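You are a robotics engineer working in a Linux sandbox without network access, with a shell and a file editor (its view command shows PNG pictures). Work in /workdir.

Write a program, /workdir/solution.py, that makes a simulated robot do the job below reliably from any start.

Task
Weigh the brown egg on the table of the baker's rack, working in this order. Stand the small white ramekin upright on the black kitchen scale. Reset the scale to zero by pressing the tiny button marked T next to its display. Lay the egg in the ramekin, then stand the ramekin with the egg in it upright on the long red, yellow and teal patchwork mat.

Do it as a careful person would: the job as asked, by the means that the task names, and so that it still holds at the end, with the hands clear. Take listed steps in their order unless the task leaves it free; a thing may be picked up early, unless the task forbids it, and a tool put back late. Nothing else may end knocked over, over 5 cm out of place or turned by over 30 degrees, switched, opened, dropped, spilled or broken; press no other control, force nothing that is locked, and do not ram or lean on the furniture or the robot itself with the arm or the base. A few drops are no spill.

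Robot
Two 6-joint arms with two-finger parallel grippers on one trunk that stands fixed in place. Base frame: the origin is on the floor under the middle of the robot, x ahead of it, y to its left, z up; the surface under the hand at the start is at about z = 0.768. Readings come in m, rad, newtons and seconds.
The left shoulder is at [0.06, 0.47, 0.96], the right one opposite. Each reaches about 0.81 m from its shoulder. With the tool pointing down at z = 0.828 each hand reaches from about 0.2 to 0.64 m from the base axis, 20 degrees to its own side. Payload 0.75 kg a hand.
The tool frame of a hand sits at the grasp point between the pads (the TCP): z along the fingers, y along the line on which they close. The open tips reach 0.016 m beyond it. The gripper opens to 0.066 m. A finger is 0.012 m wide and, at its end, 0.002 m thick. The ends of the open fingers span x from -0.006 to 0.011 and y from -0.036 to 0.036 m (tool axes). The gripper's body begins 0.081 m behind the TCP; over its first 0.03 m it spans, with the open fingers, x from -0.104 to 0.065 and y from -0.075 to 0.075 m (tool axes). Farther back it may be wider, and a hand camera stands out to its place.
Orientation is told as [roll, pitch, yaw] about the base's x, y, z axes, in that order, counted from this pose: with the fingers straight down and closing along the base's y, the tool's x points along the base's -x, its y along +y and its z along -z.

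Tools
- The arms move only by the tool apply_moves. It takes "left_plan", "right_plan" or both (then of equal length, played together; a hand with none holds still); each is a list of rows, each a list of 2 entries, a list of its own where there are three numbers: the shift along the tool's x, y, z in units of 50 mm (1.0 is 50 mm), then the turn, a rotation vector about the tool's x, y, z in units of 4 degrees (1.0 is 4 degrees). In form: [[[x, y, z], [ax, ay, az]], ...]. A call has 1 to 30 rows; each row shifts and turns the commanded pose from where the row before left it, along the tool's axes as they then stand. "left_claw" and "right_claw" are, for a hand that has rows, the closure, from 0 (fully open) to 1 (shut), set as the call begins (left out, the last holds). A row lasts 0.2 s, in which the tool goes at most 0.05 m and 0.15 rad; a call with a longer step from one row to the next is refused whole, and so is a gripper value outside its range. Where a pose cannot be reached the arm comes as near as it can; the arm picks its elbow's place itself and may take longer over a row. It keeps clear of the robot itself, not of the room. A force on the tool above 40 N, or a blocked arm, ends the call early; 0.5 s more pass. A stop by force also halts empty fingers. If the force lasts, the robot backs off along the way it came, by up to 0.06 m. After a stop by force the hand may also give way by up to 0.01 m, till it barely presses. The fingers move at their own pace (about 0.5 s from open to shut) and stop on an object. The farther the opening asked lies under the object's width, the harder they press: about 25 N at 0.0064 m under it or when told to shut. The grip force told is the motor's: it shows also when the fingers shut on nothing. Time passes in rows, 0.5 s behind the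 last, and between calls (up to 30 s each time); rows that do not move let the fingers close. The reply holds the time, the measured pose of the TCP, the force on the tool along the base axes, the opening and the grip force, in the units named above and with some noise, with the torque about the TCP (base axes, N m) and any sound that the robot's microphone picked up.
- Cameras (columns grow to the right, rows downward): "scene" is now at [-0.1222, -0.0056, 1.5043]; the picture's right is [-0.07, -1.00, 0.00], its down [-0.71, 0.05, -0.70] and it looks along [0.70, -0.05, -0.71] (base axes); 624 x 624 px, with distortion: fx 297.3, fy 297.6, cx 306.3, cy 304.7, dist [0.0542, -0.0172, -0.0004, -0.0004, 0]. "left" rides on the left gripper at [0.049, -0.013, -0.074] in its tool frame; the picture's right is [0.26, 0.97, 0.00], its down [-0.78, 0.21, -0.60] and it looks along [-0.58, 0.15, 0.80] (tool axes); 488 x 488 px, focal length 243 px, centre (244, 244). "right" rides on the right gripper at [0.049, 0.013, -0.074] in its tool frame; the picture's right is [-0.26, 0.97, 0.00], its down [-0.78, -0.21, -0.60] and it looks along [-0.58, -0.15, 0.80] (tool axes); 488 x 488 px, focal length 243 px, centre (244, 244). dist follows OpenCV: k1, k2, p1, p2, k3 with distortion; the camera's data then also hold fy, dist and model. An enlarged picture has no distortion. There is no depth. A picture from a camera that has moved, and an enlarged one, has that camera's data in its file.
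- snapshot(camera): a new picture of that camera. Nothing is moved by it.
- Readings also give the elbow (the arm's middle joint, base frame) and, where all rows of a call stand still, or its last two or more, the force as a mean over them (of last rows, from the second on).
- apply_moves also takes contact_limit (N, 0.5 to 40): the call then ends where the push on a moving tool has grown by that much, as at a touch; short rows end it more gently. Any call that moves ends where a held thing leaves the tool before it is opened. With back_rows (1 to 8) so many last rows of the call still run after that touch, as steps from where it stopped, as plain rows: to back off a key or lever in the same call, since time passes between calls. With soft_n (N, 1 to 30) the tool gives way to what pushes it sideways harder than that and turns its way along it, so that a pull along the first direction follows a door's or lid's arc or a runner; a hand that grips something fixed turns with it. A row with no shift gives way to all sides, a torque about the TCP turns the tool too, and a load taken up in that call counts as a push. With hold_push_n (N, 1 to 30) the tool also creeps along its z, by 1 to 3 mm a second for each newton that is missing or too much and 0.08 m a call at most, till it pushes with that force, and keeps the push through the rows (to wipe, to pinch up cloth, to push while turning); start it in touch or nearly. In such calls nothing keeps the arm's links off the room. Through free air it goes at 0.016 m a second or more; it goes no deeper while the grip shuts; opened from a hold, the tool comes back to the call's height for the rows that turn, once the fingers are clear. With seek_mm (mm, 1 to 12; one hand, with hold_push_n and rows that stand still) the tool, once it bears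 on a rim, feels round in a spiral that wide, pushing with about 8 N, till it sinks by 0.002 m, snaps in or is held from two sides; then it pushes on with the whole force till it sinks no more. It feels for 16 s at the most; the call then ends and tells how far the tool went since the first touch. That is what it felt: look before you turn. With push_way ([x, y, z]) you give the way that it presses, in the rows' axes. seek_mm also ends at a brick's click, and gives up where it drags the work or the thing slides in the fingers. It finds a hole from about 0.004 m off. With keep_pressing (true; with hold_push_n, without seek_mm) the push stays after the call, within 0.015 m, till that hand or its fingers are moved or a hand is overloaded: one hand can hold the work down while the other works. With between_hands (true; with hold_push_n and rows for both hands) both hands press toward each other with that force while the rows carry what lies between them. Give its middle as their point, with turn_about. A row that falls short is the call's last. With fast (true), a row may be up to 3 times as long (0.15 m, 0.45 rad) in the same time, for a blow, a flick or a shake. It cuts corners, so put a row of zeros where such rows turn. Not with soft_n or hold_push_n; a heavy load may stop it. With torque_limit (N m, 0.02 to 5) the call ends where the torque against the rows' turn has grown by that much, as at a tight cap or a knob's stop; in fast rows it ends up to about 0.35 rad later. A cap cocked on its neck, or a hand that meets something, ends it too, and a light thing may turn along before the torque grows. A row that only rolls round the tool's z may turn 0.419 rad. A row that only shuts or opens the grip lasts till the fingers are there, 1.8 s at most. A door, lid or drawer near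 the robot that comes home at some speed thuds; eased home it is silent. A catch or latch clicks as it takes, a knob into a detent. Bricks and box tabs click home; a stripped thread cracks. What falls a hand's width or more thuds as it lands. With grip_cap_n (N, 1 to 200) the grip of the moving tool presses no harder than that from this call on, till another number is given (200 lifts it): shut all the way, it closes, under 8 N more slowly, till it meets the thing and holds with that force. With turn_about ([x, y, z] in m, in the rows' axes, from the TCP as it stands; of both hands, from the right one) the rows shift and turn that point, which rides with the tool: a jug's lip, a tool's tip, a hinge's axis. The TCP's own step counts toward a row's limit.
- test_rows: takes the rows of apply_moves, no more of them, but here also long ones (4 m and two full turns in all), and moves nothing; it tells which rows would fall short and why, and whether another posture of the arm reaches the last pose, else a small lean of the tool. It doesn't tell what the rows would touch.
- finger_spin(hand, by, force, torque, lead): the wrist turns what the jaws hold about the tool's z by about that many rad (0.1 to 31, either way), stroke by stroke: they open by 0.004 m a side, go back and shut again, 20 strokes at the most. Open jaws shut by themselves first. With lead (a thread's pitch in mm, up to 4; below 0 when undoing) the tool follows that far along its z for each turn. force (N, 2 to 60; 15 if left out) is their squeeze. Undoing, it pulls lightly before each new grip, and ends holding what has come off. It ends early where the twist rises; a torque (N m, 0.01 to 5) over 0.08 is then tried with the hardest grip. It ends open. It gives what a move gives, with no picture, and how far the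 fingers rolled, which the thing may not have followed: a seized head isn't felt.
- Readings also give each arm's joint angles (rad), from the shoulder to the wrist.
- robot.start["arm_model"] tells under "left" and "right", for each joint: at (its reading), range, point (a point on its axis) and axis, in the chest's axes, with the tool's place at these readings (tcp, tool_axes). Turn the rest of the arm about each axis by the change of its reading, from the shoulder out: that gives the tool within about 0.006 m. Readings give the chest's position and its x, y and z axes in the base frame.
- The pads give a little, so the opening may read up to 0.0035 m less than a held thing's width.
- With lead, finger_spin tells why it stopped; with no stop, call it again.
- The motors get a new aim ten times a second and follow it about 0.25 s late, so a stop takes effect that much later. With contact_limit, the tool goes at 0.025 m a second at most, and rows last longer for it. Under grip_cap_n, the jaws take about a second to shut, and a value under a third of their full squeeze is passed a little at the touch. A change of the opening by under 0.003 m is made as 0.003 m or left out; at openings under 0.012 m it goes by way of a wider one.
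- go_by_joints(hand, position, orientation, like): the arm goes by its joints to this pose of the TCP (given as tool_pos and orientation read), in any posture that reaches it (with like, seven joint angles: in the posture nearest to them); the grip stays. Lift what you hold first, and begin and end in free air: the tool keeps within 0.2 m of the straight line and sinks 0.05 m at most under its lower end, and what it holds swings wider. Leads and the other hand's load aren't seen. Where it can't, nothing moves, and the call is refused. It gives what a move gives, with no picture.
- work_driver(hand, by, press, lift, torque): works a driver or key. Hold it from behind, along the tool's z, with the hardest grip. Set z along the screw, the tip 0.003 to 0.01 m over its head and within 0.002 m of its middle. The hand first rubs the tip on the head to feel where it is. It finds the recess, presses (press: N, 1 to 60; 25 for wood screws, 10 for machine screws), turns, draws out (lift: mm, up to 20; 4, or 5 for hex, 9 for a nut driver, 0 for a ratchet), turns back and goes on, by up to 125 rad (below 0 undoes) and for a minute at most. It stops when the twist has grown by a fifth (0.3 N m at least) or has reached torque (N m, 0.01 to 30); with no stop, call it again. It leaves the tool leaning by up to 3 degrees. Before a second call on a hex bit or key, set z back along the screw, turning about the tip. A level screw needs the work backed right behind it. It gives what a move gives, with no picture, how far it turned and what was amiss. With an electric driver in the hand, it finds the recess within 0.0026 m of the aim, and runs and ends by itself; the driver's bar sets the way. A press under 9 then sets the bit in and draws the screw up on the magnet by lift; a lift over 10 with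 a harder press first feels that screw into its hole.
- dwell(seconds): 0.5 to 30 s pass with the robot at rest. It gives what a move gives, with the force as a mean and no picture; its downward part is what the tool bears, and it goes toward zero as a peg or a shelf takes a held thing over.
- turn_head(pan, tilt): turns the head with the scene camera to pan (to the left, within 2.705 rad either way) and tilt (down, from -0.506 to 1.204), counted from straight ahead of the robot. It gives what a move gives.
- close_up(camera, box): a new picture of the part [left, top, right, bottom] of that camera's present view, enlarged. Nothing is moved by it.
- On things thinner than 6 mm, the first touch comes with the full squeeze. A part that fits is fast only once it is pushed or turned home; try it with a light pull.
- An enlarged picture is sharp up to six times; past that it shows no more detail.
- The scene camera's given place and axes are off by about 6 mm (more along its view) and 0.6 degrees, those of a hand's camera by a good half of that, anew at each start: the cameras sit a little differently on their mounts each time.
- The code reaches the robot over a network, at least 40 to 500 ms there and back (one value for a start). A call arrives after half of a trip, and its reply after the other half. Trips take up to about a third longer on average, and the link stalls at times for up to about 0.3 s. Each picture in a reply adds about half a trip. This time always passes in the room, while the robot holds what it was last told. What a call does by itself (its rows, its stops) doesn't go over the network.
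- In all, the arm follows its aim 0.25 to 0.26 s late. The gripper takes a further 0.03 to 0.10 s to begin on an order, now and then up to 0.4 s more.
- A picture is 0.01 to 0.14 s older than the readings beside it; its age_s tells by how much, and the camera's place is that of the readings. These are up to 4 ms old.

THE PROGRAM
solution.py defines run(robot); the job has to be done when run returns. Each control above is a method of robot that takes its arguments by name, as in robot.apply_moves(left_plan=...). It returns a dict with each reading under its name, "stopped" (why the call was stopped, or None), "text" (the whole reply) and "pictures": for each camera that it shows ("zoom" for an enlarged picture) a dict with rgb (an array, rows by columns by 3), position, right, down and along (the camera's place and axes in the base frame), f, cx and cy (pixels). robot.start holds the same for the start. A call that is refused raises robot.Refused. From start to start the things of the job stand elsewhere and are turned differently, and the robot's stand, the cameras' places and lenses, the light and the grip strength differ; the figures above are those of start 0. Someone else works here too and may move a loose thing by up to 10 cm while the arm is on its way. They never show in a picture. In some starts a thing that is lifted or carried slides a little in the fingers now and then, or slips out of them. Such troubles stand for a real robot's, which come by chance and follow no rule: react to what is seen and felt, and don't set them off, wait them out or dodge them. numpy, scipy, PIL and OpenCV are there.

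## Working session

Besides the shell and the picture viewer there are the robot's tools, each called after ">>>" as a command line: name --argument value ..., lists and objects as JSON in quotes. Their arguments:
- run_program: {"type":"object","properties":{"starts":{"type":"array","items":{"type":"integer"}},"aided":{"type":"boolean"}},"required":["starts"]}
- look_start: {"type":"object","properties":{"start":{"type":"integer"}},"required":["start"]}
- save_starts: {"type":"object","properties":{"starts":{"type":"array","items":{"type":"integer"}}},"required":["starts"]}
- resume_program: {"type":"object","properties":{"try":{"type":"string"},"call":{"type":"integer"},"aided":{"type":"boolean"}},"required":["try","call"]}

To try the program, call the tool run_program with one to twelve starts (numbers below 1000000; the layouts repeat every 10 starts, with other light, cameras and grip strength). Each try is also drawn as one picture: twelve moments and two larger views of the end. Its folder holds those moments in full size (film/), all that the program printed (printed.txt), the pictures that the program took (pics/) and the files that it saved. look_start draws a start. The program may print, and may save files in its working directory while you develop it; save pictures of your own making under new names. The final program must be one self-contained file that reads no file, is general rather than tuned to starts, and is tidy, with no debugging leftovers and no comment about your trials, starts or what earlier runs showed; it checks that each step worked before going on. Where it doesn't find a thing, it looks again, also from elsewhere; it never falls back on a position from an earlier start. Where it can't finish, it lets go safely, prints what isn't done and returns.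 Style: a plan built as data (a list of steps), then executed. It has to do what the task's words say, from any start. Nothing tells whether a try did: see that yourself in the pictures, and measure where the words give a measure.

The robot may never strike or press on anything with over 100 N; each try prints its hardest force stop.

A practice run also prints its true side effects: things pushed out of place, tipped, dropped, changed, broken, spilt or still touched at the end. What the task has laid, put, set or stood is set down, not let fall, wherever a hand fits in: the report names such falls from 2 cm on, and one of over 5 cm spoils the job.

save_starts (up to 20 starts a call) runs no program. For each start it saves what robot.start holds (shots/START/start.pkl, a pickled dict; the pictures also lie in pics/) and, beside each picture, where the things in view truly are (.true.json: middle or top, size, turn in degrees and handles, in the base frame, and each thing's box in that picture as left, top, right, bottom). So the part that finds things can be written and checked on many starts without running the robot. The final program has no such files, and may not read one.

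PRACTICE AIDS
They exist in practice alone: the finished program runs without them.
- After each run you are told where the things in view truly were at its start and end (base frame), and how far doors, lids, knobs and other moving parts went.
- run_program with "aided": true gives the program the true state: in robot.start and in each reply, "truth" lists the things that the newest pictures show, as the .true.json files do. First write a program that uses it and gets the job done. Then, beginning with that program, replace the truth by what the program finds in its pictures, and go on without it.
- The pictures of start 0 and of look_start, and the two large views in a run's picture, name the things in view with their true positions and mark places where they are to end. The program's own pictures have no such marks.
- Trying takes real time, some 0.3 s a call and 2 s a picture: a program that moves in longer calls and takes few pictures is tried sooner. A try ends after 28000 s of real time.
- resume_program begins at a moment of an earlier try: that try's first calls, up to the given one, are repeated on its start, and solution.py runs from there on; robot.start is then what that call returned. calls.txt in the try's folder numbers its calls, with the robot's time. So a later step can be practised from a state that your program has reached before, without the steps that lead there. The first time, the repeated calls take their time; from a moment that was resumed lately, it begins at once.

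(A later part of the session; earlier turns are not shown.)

View /workdir/m0.png

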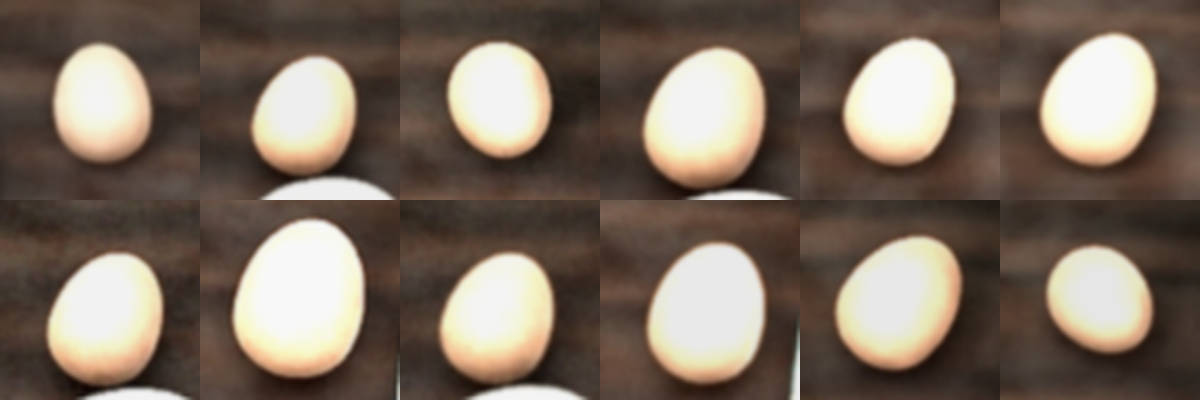

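```bash
cd /workdir && wc -l src/*.py && cat src/1_head.py src/2_vision.py
```

```text
  155 src/1_head.py
  522 src/2_vision.py
  166 src/3_arm.py
  368 src/4_scene.py
  414 src/5_job.py
   43 src/6_plan.py
 1668 total
"""Weigh an egg: ramekin on the scale, tare, egg in the ramekin, ramekin on the mat.

The head camera surveys the table and checks each step. The left hand does the work and
steers by its own camera. Lengths are in metres and angles in radians, in the base frame.
"""
from functools import lru_cache
from itertools import dropwhile, product
from typing import Callable, NamedTuple

import cv2
import numpy as np
from scipy.ndimage import map_coordinates, uniform_filter1d
from scipy.spatial.transform import Rotation

X, Y, Z = np.eye(3)
DEG = np.pi / 180

# The table, and the sizes of the things on it.
TABLE_Z = 0.77
RAMEKIN_R, RAMEKIN_INNER_R, RAMEKIN_H, RAMEKIN_FLOOR = 0.036, 0.028, 0.035, 0.008
EGG_A, EGG_B, EGG_TAPER = 0.028, 0.0212, 0.10
NEST = (RAMEKIN_FLOOR + 0.024) * Z
MAT_HALF, MAT_H = np.array([0.238, 0.069]), 0.005
BREAD_BOX_SIZE = np.array([0.31, 0.43, 0.23])
SHELF_Z = 1.11

# The scale, counted from the middle of its display, with x toward the pan.
SCALE_H, SCALE_HALF, SCALE_MIDDLE = 0.018, np.array([0.11, 0.085]), 0.0865 * X
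DISPLAY_HALF = np.array([0.0122, 0.030])
PAN, PAN_HALF = 0.1045 * X, 0.07
BUTTON = np.array([0.0, -0.055, 0.003])

# The gripper, in the tool's axes.
OPEN = 0.066
FULL_SQUEEZE = 200
TIP = np.array([0.002, 0.0, 0.016])


class Trouble(Exception):
    """An attempt went wrong; the step may be tried again after a new look."""


# ---------------------------------------------------------------------------- geometry

def turn(vector):
    return cv2.Rodrigues(np.asarray(vector, float))[0]


def turn_vector(matrix):
    return Rotation.from_matrix(matrix).as_rotvec()


def length(vector):
    return np.linalg.norm(vector, axis=-1)


def unit(vector):
    return vector / np.maximum(length(vector), 1e-9)[..., None]


def flat(vector):
    return vector * [1, 1, 0]


def heading(vector):
    return np.arctan2(vector[1], vector[0])


def wrap(angle, period=2 * np.pi):
    return (angle + period / 2) % period - period / 2


def grid(*axes):
    return np.stack(np.meshgrid(*axes, indexing="ij"), -1).reshape(-1, len(axes))


def circle(radius, z=0.0, count=72):
    angles = np.linspace(0, 2 * np.pi, count, endpoint=False)
    return np.c_[radius * np.cos(angles), radius * np.sin(angles), np.full(count, z)]


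def rectangle(half):
    return np.array([[1, 1, 0], [-1, 1, 0], [-1, -1, 0], [1, -1, 0]]) * np.r_[half, 0]


def box_distance(points, low, high):
    """Signed distance of points from a box whose sides follow the axes."""
    excess = np.maximum(low - points, points - high)
    return length(np.maximum(excess, 0)) + np.minimum(excess.max(-1), 0)


def pointing(azimuth, tilt):
    """Tool axes for fingers that lean from straight down toward an azimuth."""
    return turn(azimuth * Z) @ turn(-tilt * Y) @ np.diag([-1.0, 1.0, -1.0])


class Pose(NamedTuple):
    p: np.ndarray
    R: np.ndarray = np.eye(3)

    def __call__(self, points):
        return points @ self.R.T + self.p

    def __matmul__(self, other):
        return Pose(self(other.p), self.R @ other.R)

    def local(self, points):
        return (points - self.p) @ self.R

    def inverse(self):
        return Pose(-self.p @ self.R, self.R.T)

    def shifted(self, shift):
        return Pose(self.p + shift, self.R)

    def nudged(self, change):
        return Pose(self.p + change[:3], turn(change[3:]) @ self.R)

    def toward(self, other, share):
        return self.nudged(share * np.r_[other.p - self.p, turn_vector(other.R @ self.R.T)])

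    def angle_to(self, other):
        return np.arccos(np.clip((np.sum(self.R * other.R) - 1) / 2, -1, 1))

    @property
    def yaw(self):
        return heading(self.R[:, 0])

    @property
    def lean(self):
        return np.arccos(np.clip(self.R[2, 2], -1, 1))


def between(start, goal, shift, angle):
    """Evenly spaced poses after start, up to and with goal."""
    count = int(np.ceil(max(length(goal.p - start.p) / shift, start.angle_to(goal) / angle, 1)))
    return [start.toward(goal, (i + 1) / count) for i in range(count)]


def robust_fit(misses, start, information, outlier):
    """Gauss-Newton fit that discounts misses beyond outlier and leans toward zero.

    Returns the values and their information matrix.
    """
    values = np.array(start, float)
    for _ in range(3):
        miss = misses(values)
        slopes = np.stack([(misses(values + 1e-5 * step) - miss) / 1e-5
                           for step in np.eye(len(values))], 1)
        weighted = slopes.T / (1 + (miss / outlier) ** 2)
        known = weighted @ slopes + information
        values -= np.linalg.solve(known, weighted @ miss + information @ values)
    return values, known


# ---------------------------------------------------------------------------- seeing

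class View:
    """A picture, the pose of its camera, and the part of it that the fingers leave free."""

    def __init__(self, picture, gains, camera=None):
        self.camera = camera or self.told_pose(picture)
        self.f, self.centre = picture["f"], np.array([picture["cx"], picture["cy"]])
        self.white = 255 * gains.min()
        balanced = np.minimum(picture["rgb"] * gains, self.white)
        self.rgb = cv2.GaussianBlur(balanced.astype(np.float32), (0, 0), 0.8)
        self.free = np.zeros(self.rgb.shape[:2], np.uint8)
        self.free[3:-3, 3:-3] = 1

    @staticmethod
    def told_pose(picture):
        axes = np.array([picture["right"], picture["down"], picture["along"]], float).T
        return Pose(np.array(picture["position"], float), Rotation.from_matrix(axes).as_matrix())

    def pixels(self, points, camera=None):
        local = (camera or self.camera).local(points)
        return self.centre + self.f * local[..., :2] / np.maximum(local[..., 2:], 0.005)

    def depth(self, points):
        return self.camera.local(points)[..., 2]

    def hits(self, pixels, origin, normal):
        """Where the rays through the pixels meet a plane."""
        rays = np.c_[(pixels - self.centre) / self.f, np.ones(len(pixels))] @ self.camera.R.T
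        return self.camera.p + rays * ((origin - self.camera.p) @ normal / (rays @ normal))[:, None]

    def colours(self, pixels):
        where = [pixels[..., 1] - 0.5, pixels[..., 0] - 0.5]
        return np.stack([map_coordinates(self.rgb[..., c], where, order=1, mode="nearest")
                         for c in range(3)], -1)

    def brownness(self, pixels):
        """What tells the egg from the china, in shade and in glare."""
        _, red, blue = tones(self.colours(pixels))
        return red - blue

    def shows(self, pixels):
        return map_coordinates(self.free, [pixels[..., 1] - 0.5, pixels[..., 0] - 0.5], order=0) > 0

    def cover(self, points):
        hull = cv2.convexHull(self.pixels(points).astype(np.int32))
        cv2.fillConvexPoly(self.free, hull, 0)
        cv2.polylines(self.free, [hull], True, 0, 9)


def tones(rgb):
    """Brightness, and redness and blueness as logarithms of their ratio to green."""
    red, green, blue = np.moveaxis(np.log(rgb + 4), -1, 0)
    return rgb.mean(-1), red - green, blue - green


def white_balance(picture):
    """The gains that make the commonest near-grey, that of the robot's platform, neutral."""
    bright, red, blue = tones(cv2.blur(np.asarray(picture["rgb"], np.float32), (5, 5)))
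    tints, grey = np.stack([red, blue], -1)[(bright > 40) & (bright < 220)], np.zeros(2)
    for width in (0.2, 0.1, 0.05):
        near = tints[length(tints - grey) < width]
        grey = np.median(near, 0) if len(near) else grey
    return np.exp([-grey[0], 0, -grey[1]])


def tinted(darkest, redness, blueness, glare=np.inf):
    """A test for the colours within these bounds. Brighter than glare, the red is clipped."""
    def test(rgb):
        bright, red, blue = tones(rgb)
        return ((bright > darkest) & ((red > redness[0]) | (bright > glare)) & (red < redness[1])
                & (blue > blueness[0]) & (blue < blueness[1]))
    return test


EGG_BROWN = tinted(40, (0.08, 0.50), (-0.48, -0.08), glare=200)
CHINA_WHITE = tinted(55, (-0.05, 0.14), (-0.23, 0.04))
DISPLAY_GREEN = tinted(70, (-0.14, 0.03), (-0.18, 0.03))
ANY_LIGHT = tinted(70, (-2, 2), (-2, 2))
PINE = tinted(35, (0.26, 0.60), (-1.2, -0.45))


def contrast(inner, outer):
    """How clearly a colour stands out from a darker or differently tinted one, from 0 to 1."""
    (bright, red, blue), (bright_out, red_out, blue_out) = tones(inner), tones(outer)
    lighter = np.maximum(np.log((bright + 4) / (bright_out + 4)), 0)
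    return np.minimum(length(np.stack([lighter / 0.5, (red - red_out) / 0.14,
                                       (blue - blue_out) / 0.14], -1)), 1)


def find_edges(view, pixels, normals, reach, accepts):
    """Look along each normal for the strongest step from a light, accepted colour to another.

    Returns the places, and for each whether there is such a step.
    """
    offsets = np.arange(-reach - 2.5, reach + 2.6, 0.5)
    line = pixels[:, None] + normals[:, None] * offsets[:, None]
    rgb = view.colours(line)
    even = 20 * np.sqrt(rgb + 10)
    step = even[:, 3:-7] - even[:, 7:-3]
    strength = length(np.stack([np.maximum(step.mean(-1), 0), 1.5 * (step[..., 0] - step[..., 1]),
                                1.5 * (step[..., 2] - step[..., 1])], -1))
    peaks = np.zeros(strength.shape, bool)
    peaks[:, 1:-1] = (strength[:, 1:-1] >= strength[:, :-2]) & (strength[:, 1:-1] > strength[:, 2:])
    usable = peaks & accepts(rgb[:, :-10]) & view.shows(line[:, 5:-5])
    usable &= strength > 7
    nearness = 1 - 0.5 * (offsets[5:-5] / reach) ** 2
    best = np.clip((usable * np.sqrt(strength) * nearness).argmax(1), 1, strength.shape[1] - 2)
    rows = np.arange(len(pixels))
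    before, peak, after = (strength[rows, best + i] for i in (-1, 0, 1))
    fine = np.clip(0.25 * (before - after) / np.minimum(before - 2 * peak + after, -1e-6), -0.25, 0.25)
    return pixels + normals * (offsets[best + 5] + fine)[:, None], usable[rows, best]


class Edges(NamedTuple):
    """Points of a model's outline, and the edges of a picture that were matched to them."""
    points: np.ndarray
    pixels: np.ndarray
    normals: np.ndarray

    def misses(self, view, pose, camera=None):
        return np.sum((view.pixels(pose(self.points), camera) - self.pixels) * self.normals, 1)


class Sighting(NamedTuple):
    pose: Pose
    visible: float
    support: float


class Thing:
    """A thing with a convex outline and a colour; pose is None until it has been seen."""
    name = ""
    hull = holes = colour = middle = None
    rests_at = TABLE_Z
    yaws = (0.0,)
    yaw_spread = 0.05
    band = 0.004
    blur = 1.2
    shade = 1

    def __init__(self):
        self.pose = None

    def lies_level(self, pose):
        return True

    def lit_or_shaded(self, rgb):
        return type(self).colour(rgb) | type(self).colour(self.shade * rgb)

    def outline(self, view, pose):
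        """Points along the outline in the thing's own axes, and their normals in the picture."""
        points, normals = [], []
        for cloud, sign, count in [(self.hull, 1, 64)] + [(hole, -1, 32) for hole in self.holes or ()]:
            pixels = view.pixels(pose(cloud))
            order = cv2.convexHull(pixels.astype(np.float32), returnPoints=False)[:, 0]
            sides = pixels[np.roll(order, -1)] - pixels[order]
            run = np.r_[0, np.cumsum(length(sides))]
            at = (np.arange(count) + 0.5) / count * run[-1]
            i = np.clip(np.searchsorted(run, at) - 1, 0, len(order) - 1)
            share = ((at - run[i]) / np.maximum(length(sides[i]), 1e-9))[:, None]
            points.append(cloud[order[i]] * (1 - share) + cloud[np.roll(order, -1)[i]] * share)
            normals.append(sign * unit(sides[i][:, ::-1] * [1, -1]))
        return np.vstack(points), np.vstack(normals)

    @staticmethod
    def unhidden(view, points, others):
        sight = points[:, None] + unit(view.camera.p - points)[:, None] * np.arange(0.002, 0.09, 0.003)[:, None]
        clear = view.shows(view.pixels(points)) & (view.depth(points) > 0.02)
        for other in others:
            clear &= other.distance(sight).min(1) > 0.0005
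        return clear

    def edges(self, view, pose, reach, others=()):
        """The matched edges, the share of the outline that is in view, and how many points that is."""
        points, normals = self.outline(view, pose)
        clear = self.unhidden(view, pose(points), others)
        pixels, found = find_edges(view, view.pixels(pose(points)), normals, reach, self.lit_or_shaded)
        keep = clear & found
        return Edges(points[keep], pixels[keep], normals[keep]), clear.mean(), clear.sum()

    def refine(self, view, pose, spread, others=()):
        """Fit the outline to the picture, within about spread (three shifts, three turns)."""
        first = max(1.5 * self.band * view.f / view.depth(pose.p), 4)
        change = np.zeros(6)
        for reach in np.geomspace(first, 2.5, 5):
            edges, _, _ = self.edges(view, pose.nudged(change), reach, others)
            if len(edges.points) < 10:
                return Sighting(pose, 0, 0)
            change, _ = robust_fit(lambda values: edges.misses(view, pose.nudged(values)), change,
                                   np.diag(1 / np.square(spread)), max(reach / 3, self.blur))
        return self.judge(view, pose.nudged(change), others)

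    def judge(self, view, pose, others=()):
        edges, visible, count = self.edges(view, pose, 2 * self.blur + 1, others)
        agreement = np.exp(-0.5 * (edges.misses(view, pose) / self.blur) ** 2).sum()
        return Sighting(pose, visible, agreement / max(count, 1))

    def likeness(self, view, model, places):
        """For each place, how well the picture there matches the outline that the model pose has."""
        points, normals = self.outline(view, model)
        anchor = model(self.middle)
        shape = (view.pixels(model(points)) - view.pixels(anchor))[::2] * view.depth(anchor)
        across = normals[::2] * self.band * view.f
        anchors = places + (anchor - model.p)
        centres, depths = view.pixels(anchors)[:, None], view.depth(anchors)[:, None, None]
        inner, outer = centres + (shape - across) / depths, centres + (shape + across) / depths
        shown = view.shows(inner) & view.shows(outer)
        inside = view.colours(inner)
        fits = shown * type(self).colour(inside) * contrast(inside, view.colours(outer))
        return fits.sum(1) / np.maximum(shown.sum(1) + 3, 16)

    def spot(self, view, models, places, spread, others=()):
        """The best sighting of the thing at any of the places, turned like one of the models."""
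        places = places[view.depth(places) > 0.04]
        if not len(places) or view.depth(models[0].p) < 0.04:
            return None
        scores = np.array([self.likeness(view, model, places) for model in models])
< truncated lines 382-386 >
...].R), spread, others)
            sightings.append(sighting)
            if self.credible(view, sighting, others) and sighting.support > 0.75:
                break
        return self.surest([s for s in sightings if self.credible(view, s, others)])

    @staticmethod
    def surest(sightings):
        return max(sightings, key=lambda s: s.support * min(s.visible, 0.8), default=None)

    def best_turn(self, view, pose, spread, others):
        return self.refine(view, pose, spread, others)

    def credible(self, view, sighting, others):
        return sighting.visible > 0.3 and sighting.support > 0.55

    def search(self, view, area, others=()):
        """Look for the thing anywhere in an area (a grid of x and y), resting at its height."""
        places = np.c_[area, np.full(len(area), self.rests_at)]
        near = view.pixels(places + self.middle)
        colour = cv2.dilate(type(self).colour(view.rgb).astype(np.uint8), np.ones((15, 15)))
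        places = places[map_coordinates(colour * view.free, near[:, ::-1].T, order=0) > 0]
        middle = np.r_[area.mean(0), self.rests_at]
        return self.spot(view, [Pose(middle, turn(yaw * Z)) for yaw in self.yaws], places,
                         [0.02, 0.02, 0.015, 0.001, 0.001, 1.0], others)

    def track(self, view, reach, spread, others=()):
        """Look for the thing within reach of where it is thought to be."""
        if view.depth(self.pose.p) < 0.04:
            return None
        sighting = self.best_turn(view, self.pose, spread, others)
        if self.credible(view, sighting, others) and sighting.support > 0.8:
            return sighting
        across = np.arange(-reach, reach + 1e-6, 0.003)
        along = unit(self.pose.p - view.camera.p)
        side = unit(np.cross(along, view.camera.R[:, 1]))
        steps = grid(across, across, [-reach / 2, 0, reach / 2])
        places = self.pose.p + steps @ [side, np.cross(along, side), along]
        sightings = [sighting, self.spot(view, [self.pose], places, spread, others)]
        return self.surest([s for s in sightings if s and self.credible(view, s, others)])

    def has_colour(self, view, points, share, others):
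        """Whether this share of the points in view has the thing's colour, and not all in shade.

        What is burnt out to white may have any colour.
        """
        rgb = view.colours(view.pixels(points[self.unhidden(view, points, others)]))
        lit = type(self).colour(rgb) | (rgb.min(-1) > 0.9 * view.white)
        return (lit | self.lit_or_shaded(rgb)).sum() > share * len(rgb) and lit.sum() > share / 2 * len(rgb)


class Ramekin(Thing):
    """Its origin is the middle of its base."""
    name = "ramekin"
    hull = np.vstack([circle(RAMEKIN_R, 0.0), circle(RAMEKIN_R, RAMEKIN_H - 0.001)])
    holes = [circle(RAMEKIN_INNER_R, RAMEKIN_H)]
    rim = circle((RAMEKIN_R + RAMEKIN_INNER_R) / 2, RAMEKIN_H)
    colour = CHINA_WHITE
    shade = 2
    middle = RAMEKIN_H / 2 * Z
    yaw_spread = 0.001

    @property
    def yaws(self):
        """Being round, it keeps the heading that it had, and so does an egg in it."""
        return [self.pose.yaw if self.pose else 0.0]

    def lies_level(self, pose):
        return pose.lean < 8 * DEG

    def distance(self, points):
        local = self.pose.local(points)
        section = np.stack([length(local[..., :2]), local[..., 2]], -1)
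        return np.minimum(box_distance(section, [RAMEKIN_INNER_R, 0], [RAMEKIN_R, RAMEKIN_H]),
                          box_distance(section, [-1, 0], [RAMEKIN_R, RAMEKIN_FLOOR]))

    def refine(self, view, pose, spread, others=()):
        return super().refine(view, pose, np.r_[spread[:5], 1e-4], others)

    def best_turn(self, view, pose, spread, others):
        """It may lean, as with one side on the scale, if that fits clearly better."""
        first = self.refine(view, pose, spread, others)
        if first.support > 0.8 or first.visible < 0.5:
            return first
        leaning = self.refine(view, first.pose, np.r_[spread[:3], 0.3, 0.3], others)
        return leaning if leaning.support > first.support + 0.15 and leaning.pose.lean < 35 * DEG else first

    def credible(self, view, sighting, others):
        return (sighting.visible > 0.25 and sighting.support > 0.45
                and self.has_colour(view, sighting.pose(self.rim), 0.6, others))

    def looks_filled(self, view):
        """Whether something clearly browner than the near wall stands in its mouth."""
        mouth = self.pose(np.vstack([circle(radius, RAMEKIN_H) for radius in (0.006, 0.011, 0.016, 0.02)]))
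        wall = self.pose(circle(RAMEKIN_R, RAMEKIN_H / 2))
        wall = wall[np.argsort(length(wall - view.camera.p))[:20]]
        mouth, wall = (view.brownness(view.pixels(points)) for points in (mouth, wall))
        return np.percentile(mouth, 90) - np.median(wall) > 0.14


class Egg(Thing):
    """Its origin is its middle, and its x points to the pointed end."""
    name = "egg"
    hull = np.vstack([circle(EGG_B * np.sqrt(1 - t * t) * (1 - EGG_TAPER * t), EGG_A * t, 32)[:, [2, 0, 1]]
                      for t in np.cos(np.linspace(0, np.pi, 29))])
    colour = EGG_BROWN
    shade = 3
    middle = np.zeros(3)
    rests_at = TABLE_Z + EGG_B
    yaws = np.arange(0, 180, 45) * DEG
    yaw_spread = 0.2

    def lies_level(self, pose):
        return False

    def distance(self, points):
        local = self.pose.local(points)
        girth = EGG_B * (1 - EGG_TAPER * np.clip(local[..., :1] / EGG_A, -1, 1))
        radii = EGG_A * X + girth * (Y + Z)
        size = length(local / radii)
        return size * (size - 1) / np.maximum(length(local / radii ** 2), 1e-9)

    def best_turn(self, view, pose, spread, others):
        """The more the heading is in doubt, the more ways are tried: both ends, then crosswise."""
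        yaws = (0, np.pi, np.pi / 2, -np.pi / 2)[:4 if spread[5] > 0.5 else 2 if spread[5] > 0.16 else 1]
        tries = [self.refine(view, Pose(pose.p, pose.R @ turn(yaw * Z)), spread, others) for yaw in yaws]
        return max(tries, key=lambda sighting: sighting.support)

    def credible(self, view, sighting, others):
        crown = sighting.pose.p + 0.6 * self.hull[::7] + 0.006 * Z
        return (super().credible(view, sighting, others) and self.has_colour(view, crown, 0.8, others)
                and self.stands_out(view, sighting.pose, others))

    def search(self, view, area, others=()):
        """With no hint of where it lies, it takes a clearer outline to tell it from other round things."""
        sighting = super().search(view, area, others)
        return sighting if sighting and sighting.support > 0.7 else None

    def stands_out(self, view, pose, others):
        """Whether long stretches of the outline part different colours, unlike wood grain or speckled cloth."""
        points, normals = self.outline(view, pose)
        pixels, across = view.pixels(pose(points)), normals * self.band * view.f / view.depth(pose.p)
        inner, outer = (uniform_filter1d(view.colours(side), 9, axis=0, mode="wrap")
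                        for side in (pixels - across, pixels + across))
        return np.median(contrast(inner, outer)[self.unhidden(view, pose(points), others)]) > 0.7


class Scale(Thing):
    """It is known by its display, whose middle is its origin."""
    name = "scale"
    hull = rectangle(DISPLAY_HALF)
    colour = DISPLAY_GREEN
    middle = np.zeros(3)
    rests_at = TABLE_Z + SCALE_H
    yaws = np.arange(-90, 90, 15) * DEG
    band = 0.003

    def distance(self, points):
        return box_distance(self.pose.local(points) - SCALE_MIDDLE,
                            np.r_[-SCALE_HALF, -SCALE_H], np.r_[SCALE_HALF, 0])

    def margin(self, points):
        """How far the points lie inside the scale's rim."""
        return -box_distance((self.pose.local(points) - SCALE_MIDDLE)[..., :2], -SCALE_HALF, SCALE_HALF)

    def button_mark(self, view, pose):
        """How much lighter the letter on the button is than the glass round it."""
        spot = np.c_[grid(*[np.linspace(-0.005, 0.005, 11)] * 2), np.zeros(121)]
        letter, glass = (view.colours(view.pixels(pose(BUTTON + points))).mean(-1)
                         for points in (spot, circle(0.014)))
        return np.percentile(letter, 92) / (np.percentile(glass, 80) + 4)

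    def best_turn(self, view, pose, spread, others):
        """Where the heading is open, the button tells which way round the scale stands."""
        sighting = self.refine(view, pose, spread, others)
        if spread[5] < 0.5:
            return sighting
        ways = [sighting.pose, sighting.pose.nudged(np.pi * np.r_[0, 0, 0, Z])]
        pose = max(ways, key=lambda way: self.button_mark(view, way))
        return Sighting(pose, sighting.visible, sighting.support * (self.button_mark(view, pose) > 1.4))

    @staticmethod
    def glyphs(view, pose):
        """The characters on the display from left to right, as masks; None if it is hidden."""
        rows, columns = np.arange(0.0105, -0.0105, -0.0003), np.arange(0.028, -0.028, -0.0003)
        pixels = view.pixels(pose(np.c_[grid(rows, columns), np.zeros(len(rows) * len(columns))]))
        face = view.colours(pixels).mean(-1).reshape(len(rows), -1)
        paper, ink = np.percentile(face, [70, 2])
        dark = face < (paper + ink) / 2
        if not view.shows(pixels).all() or ink > 0.7 * paper or dark.mean() > 0.4:
            return None
        count, labels, stats, _ = cv2.connectedComponentsWithStats(dark.astype(np.uint8))
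        marks = sorted((stats[i].tolist(), i) for i in range(1, count) if stats[i, cv2.CC_STAT_AREA] > 40)
        return [labels[top:top + height, left:left + width] == i for (left, top, width, height, _), i in marks]

    def reads_zero(self, view, pose):
        """Whether the display shows a lone 0 before the unit; None if it can't be read."""
        glyphs = self.glyphs(view, pose)
        if glyphs is None or len(glyphs) < 2:
            return None
        height, width = glyphs[0].shape
        if len(glyphs) > 2 or not 1.15 * width < height:
            return False
        waist = glyphs[0][height * 3 // 10:height * 7 // 10]
        return bool(not waist[:, width // 2].any() and waist[:, :width // 2].any(1).all()
                    and waist[:, width // 2:].any(1).all())


class Mat(Thing):
    """Its origin is the middle of its top, and its x points from the red patch to the yellow one."""
    name = "mat"
    hull = rectangle(MAT_HALF)
    colour = ANY_LIGHT
    rests_at = TABLE_Z + MAT_H
    band = 0.016
    blur = 2.5
    cell = 0.01

    def pattern(self):
        """Its colours on a grid: teal, with a red, a yellow and a dotted patch, on the dark table."""
        cells = np.full((52, 18, 3), (60, 45, 38), np.float32)
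        cells[2:50, 2:16] = 180, 202, 190
        cells[11:23, 2:15] = 215, 132, 113
        cells[23:35, 2:15] = 222, 202, 128
        cells[35:47, 2:15] = 215, 172, 155
        return cells

    def find(self, view):
        """Match the pattern to the table as seen from above, at each heading; then fit the outline."""
        def traits(rgb):
            bright, red, blue = tones(rgb)
            return np.dstack([0.15 * np.log(bright + 4), red, blue]).astype(np.float32)

        pattern, matches = traits(self.pattern()), []
        steps = np.arange(-0.6, 0.6, self.cell / 2) + self.cell / 4
        plane = np.c_[grid(steps, steps), np.zeros(len(steps) ** 2)]
        for yaw in np.arange(0, 180, 7.5) * DEG:
            frame = Pose(np.array([0.5, 0, self.rests_at]), turn(yaw * Z))
            where = view.pixels(frame(plane)).reshape(len(steps), -1, 2).astype(np.float32) - 0.5
            above = cv2.remap(view.rgb, where, None, cv2.INTER_LINEAR, borderValue=(100, 100, 100))
            above = traits(cv2.resize(above, None, fx=0.5, fy=0.5, interpolation=cv2.INTER_AREA))
            for way in (1, -1):
                scores = cv2.matchTemplate(above, pattern[::way, ::way].copy(), cv2.TM_CCOEFF_NORMED)
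                middle = np.unravel_index(scores.argmax(), scores.shape) + np.array(pattern.shape[:2]) / 2
                place = Pose(np.r_[self.cell * middle - 0.6, 0], np.diag([way, way, 1]))
                matches.append((scores.max(), frame @ place))
        score, pose = max(matches, key=lambda match: match[0])
        return self.refine(view, pose, [0.005, 0.005, 1e-4, 1e-4, 1e-4, 0.03]) if score > 0.5 else None

    def margin(self, points):
        """How far a ramekin standing at the points is from overhanging the mat."""
        return -box_distance(self.pose.local(points)[..., :2], -MAT_HALF, MAT_HALF) - RAMEKIN_R


class Rack:
    """The bread box, the shelf above it and the posts, counted from the box's near left corner."""
    name = "bread box"
    parts = [([0, -BREAD_BOX_SIZE[1], 0], [BREAD_BOX_SIZE[0], 0, BREAD_BOX_SIZE[2]]),
             ([0, -0.47, SHELF_Z - TABLE_Z], [0.40, 0.45, 1.0]),
             ([-0.03, 0.41, 0], [0.40, 0.45, 1.0]),
             ([0.33, -0.47, 0], [0.40, 0.45, 1.0])]
    table = ([-0.22, -0.50], [0.33, 0.41])

    def __init__(self):
        self.pose = None

    def find(self, view):
        """The lower edge of the box's door gives its front, and the pine's left end its side."""
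        pine = cv2.morphologyEx(PINE(view.rgb).astype(np.uint8), cv2.MORPH_OPEN, np.ones((3, 3)))
        blobs = blobs_of(cv2.morphologyEx(pine, cv2.MORPH_CLOSE, np.ones((7, 7))), 3000)
        if not blobs:
            return None
        blob = max(blobs, key=len)
        columns = np.unique(blob[:, 0])
        columns = columns[len(columns) // 8:len(columns) * 6 // 10]
        lowest = np.array([[u, blob[blob[:, 0] == u, 1].max()] for u in columns])
        sill = view.hits(lowest, (TABLE_Z + 0.015) * Z, Z)[:, :2].astype(np.float32)
        dx, dy, x, y = cv2.fitLine(sill, cv2.DIST_L1, 0, 1e-3, 1e-3)[:, 0]
        front = Pose(np.array([x, y, TABLE_Z]), turn(wrap(np.arctan2(dy, dx) + np.pi / 2, np.pi) * Z))
        face = front.local(view.hits(blob, front.p, front.R[:, 0]))
        left, right = np.percentile(face[face[:, 2] < BREAD_BOX_SIZE[2], 1], [99.7, 0.3])
        if not 0.25 < left - right < 0.55:
            return None
        return Sighting(Pose(front(np.array([-0.008, left + 0.004, 0])), front.R), 1, 1)

    def distance(self, points):
        local = self.pose.local(points)
        return np.min([box_distance(local, np.array(low), np.array(high)) for low, high in self.parts], 0)

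    def table_margin(self, points):
        return -box_distance(self.pose.local(points)[..., :2], *np.array(self.table))


def blobs_of(mask, least):
    """The pixels of each connected part of a mask that has at least so many."""
    count, labels, stats, _ = cv2.connectedComponentsWithStats(mask.astype(np.uint8))
    return [np.argwhere(labels == i)[:, ::-1] + 0.5 for i in range(1, count)
            if stats[i, cv2.CC_STAT_AREA] >= least]
```

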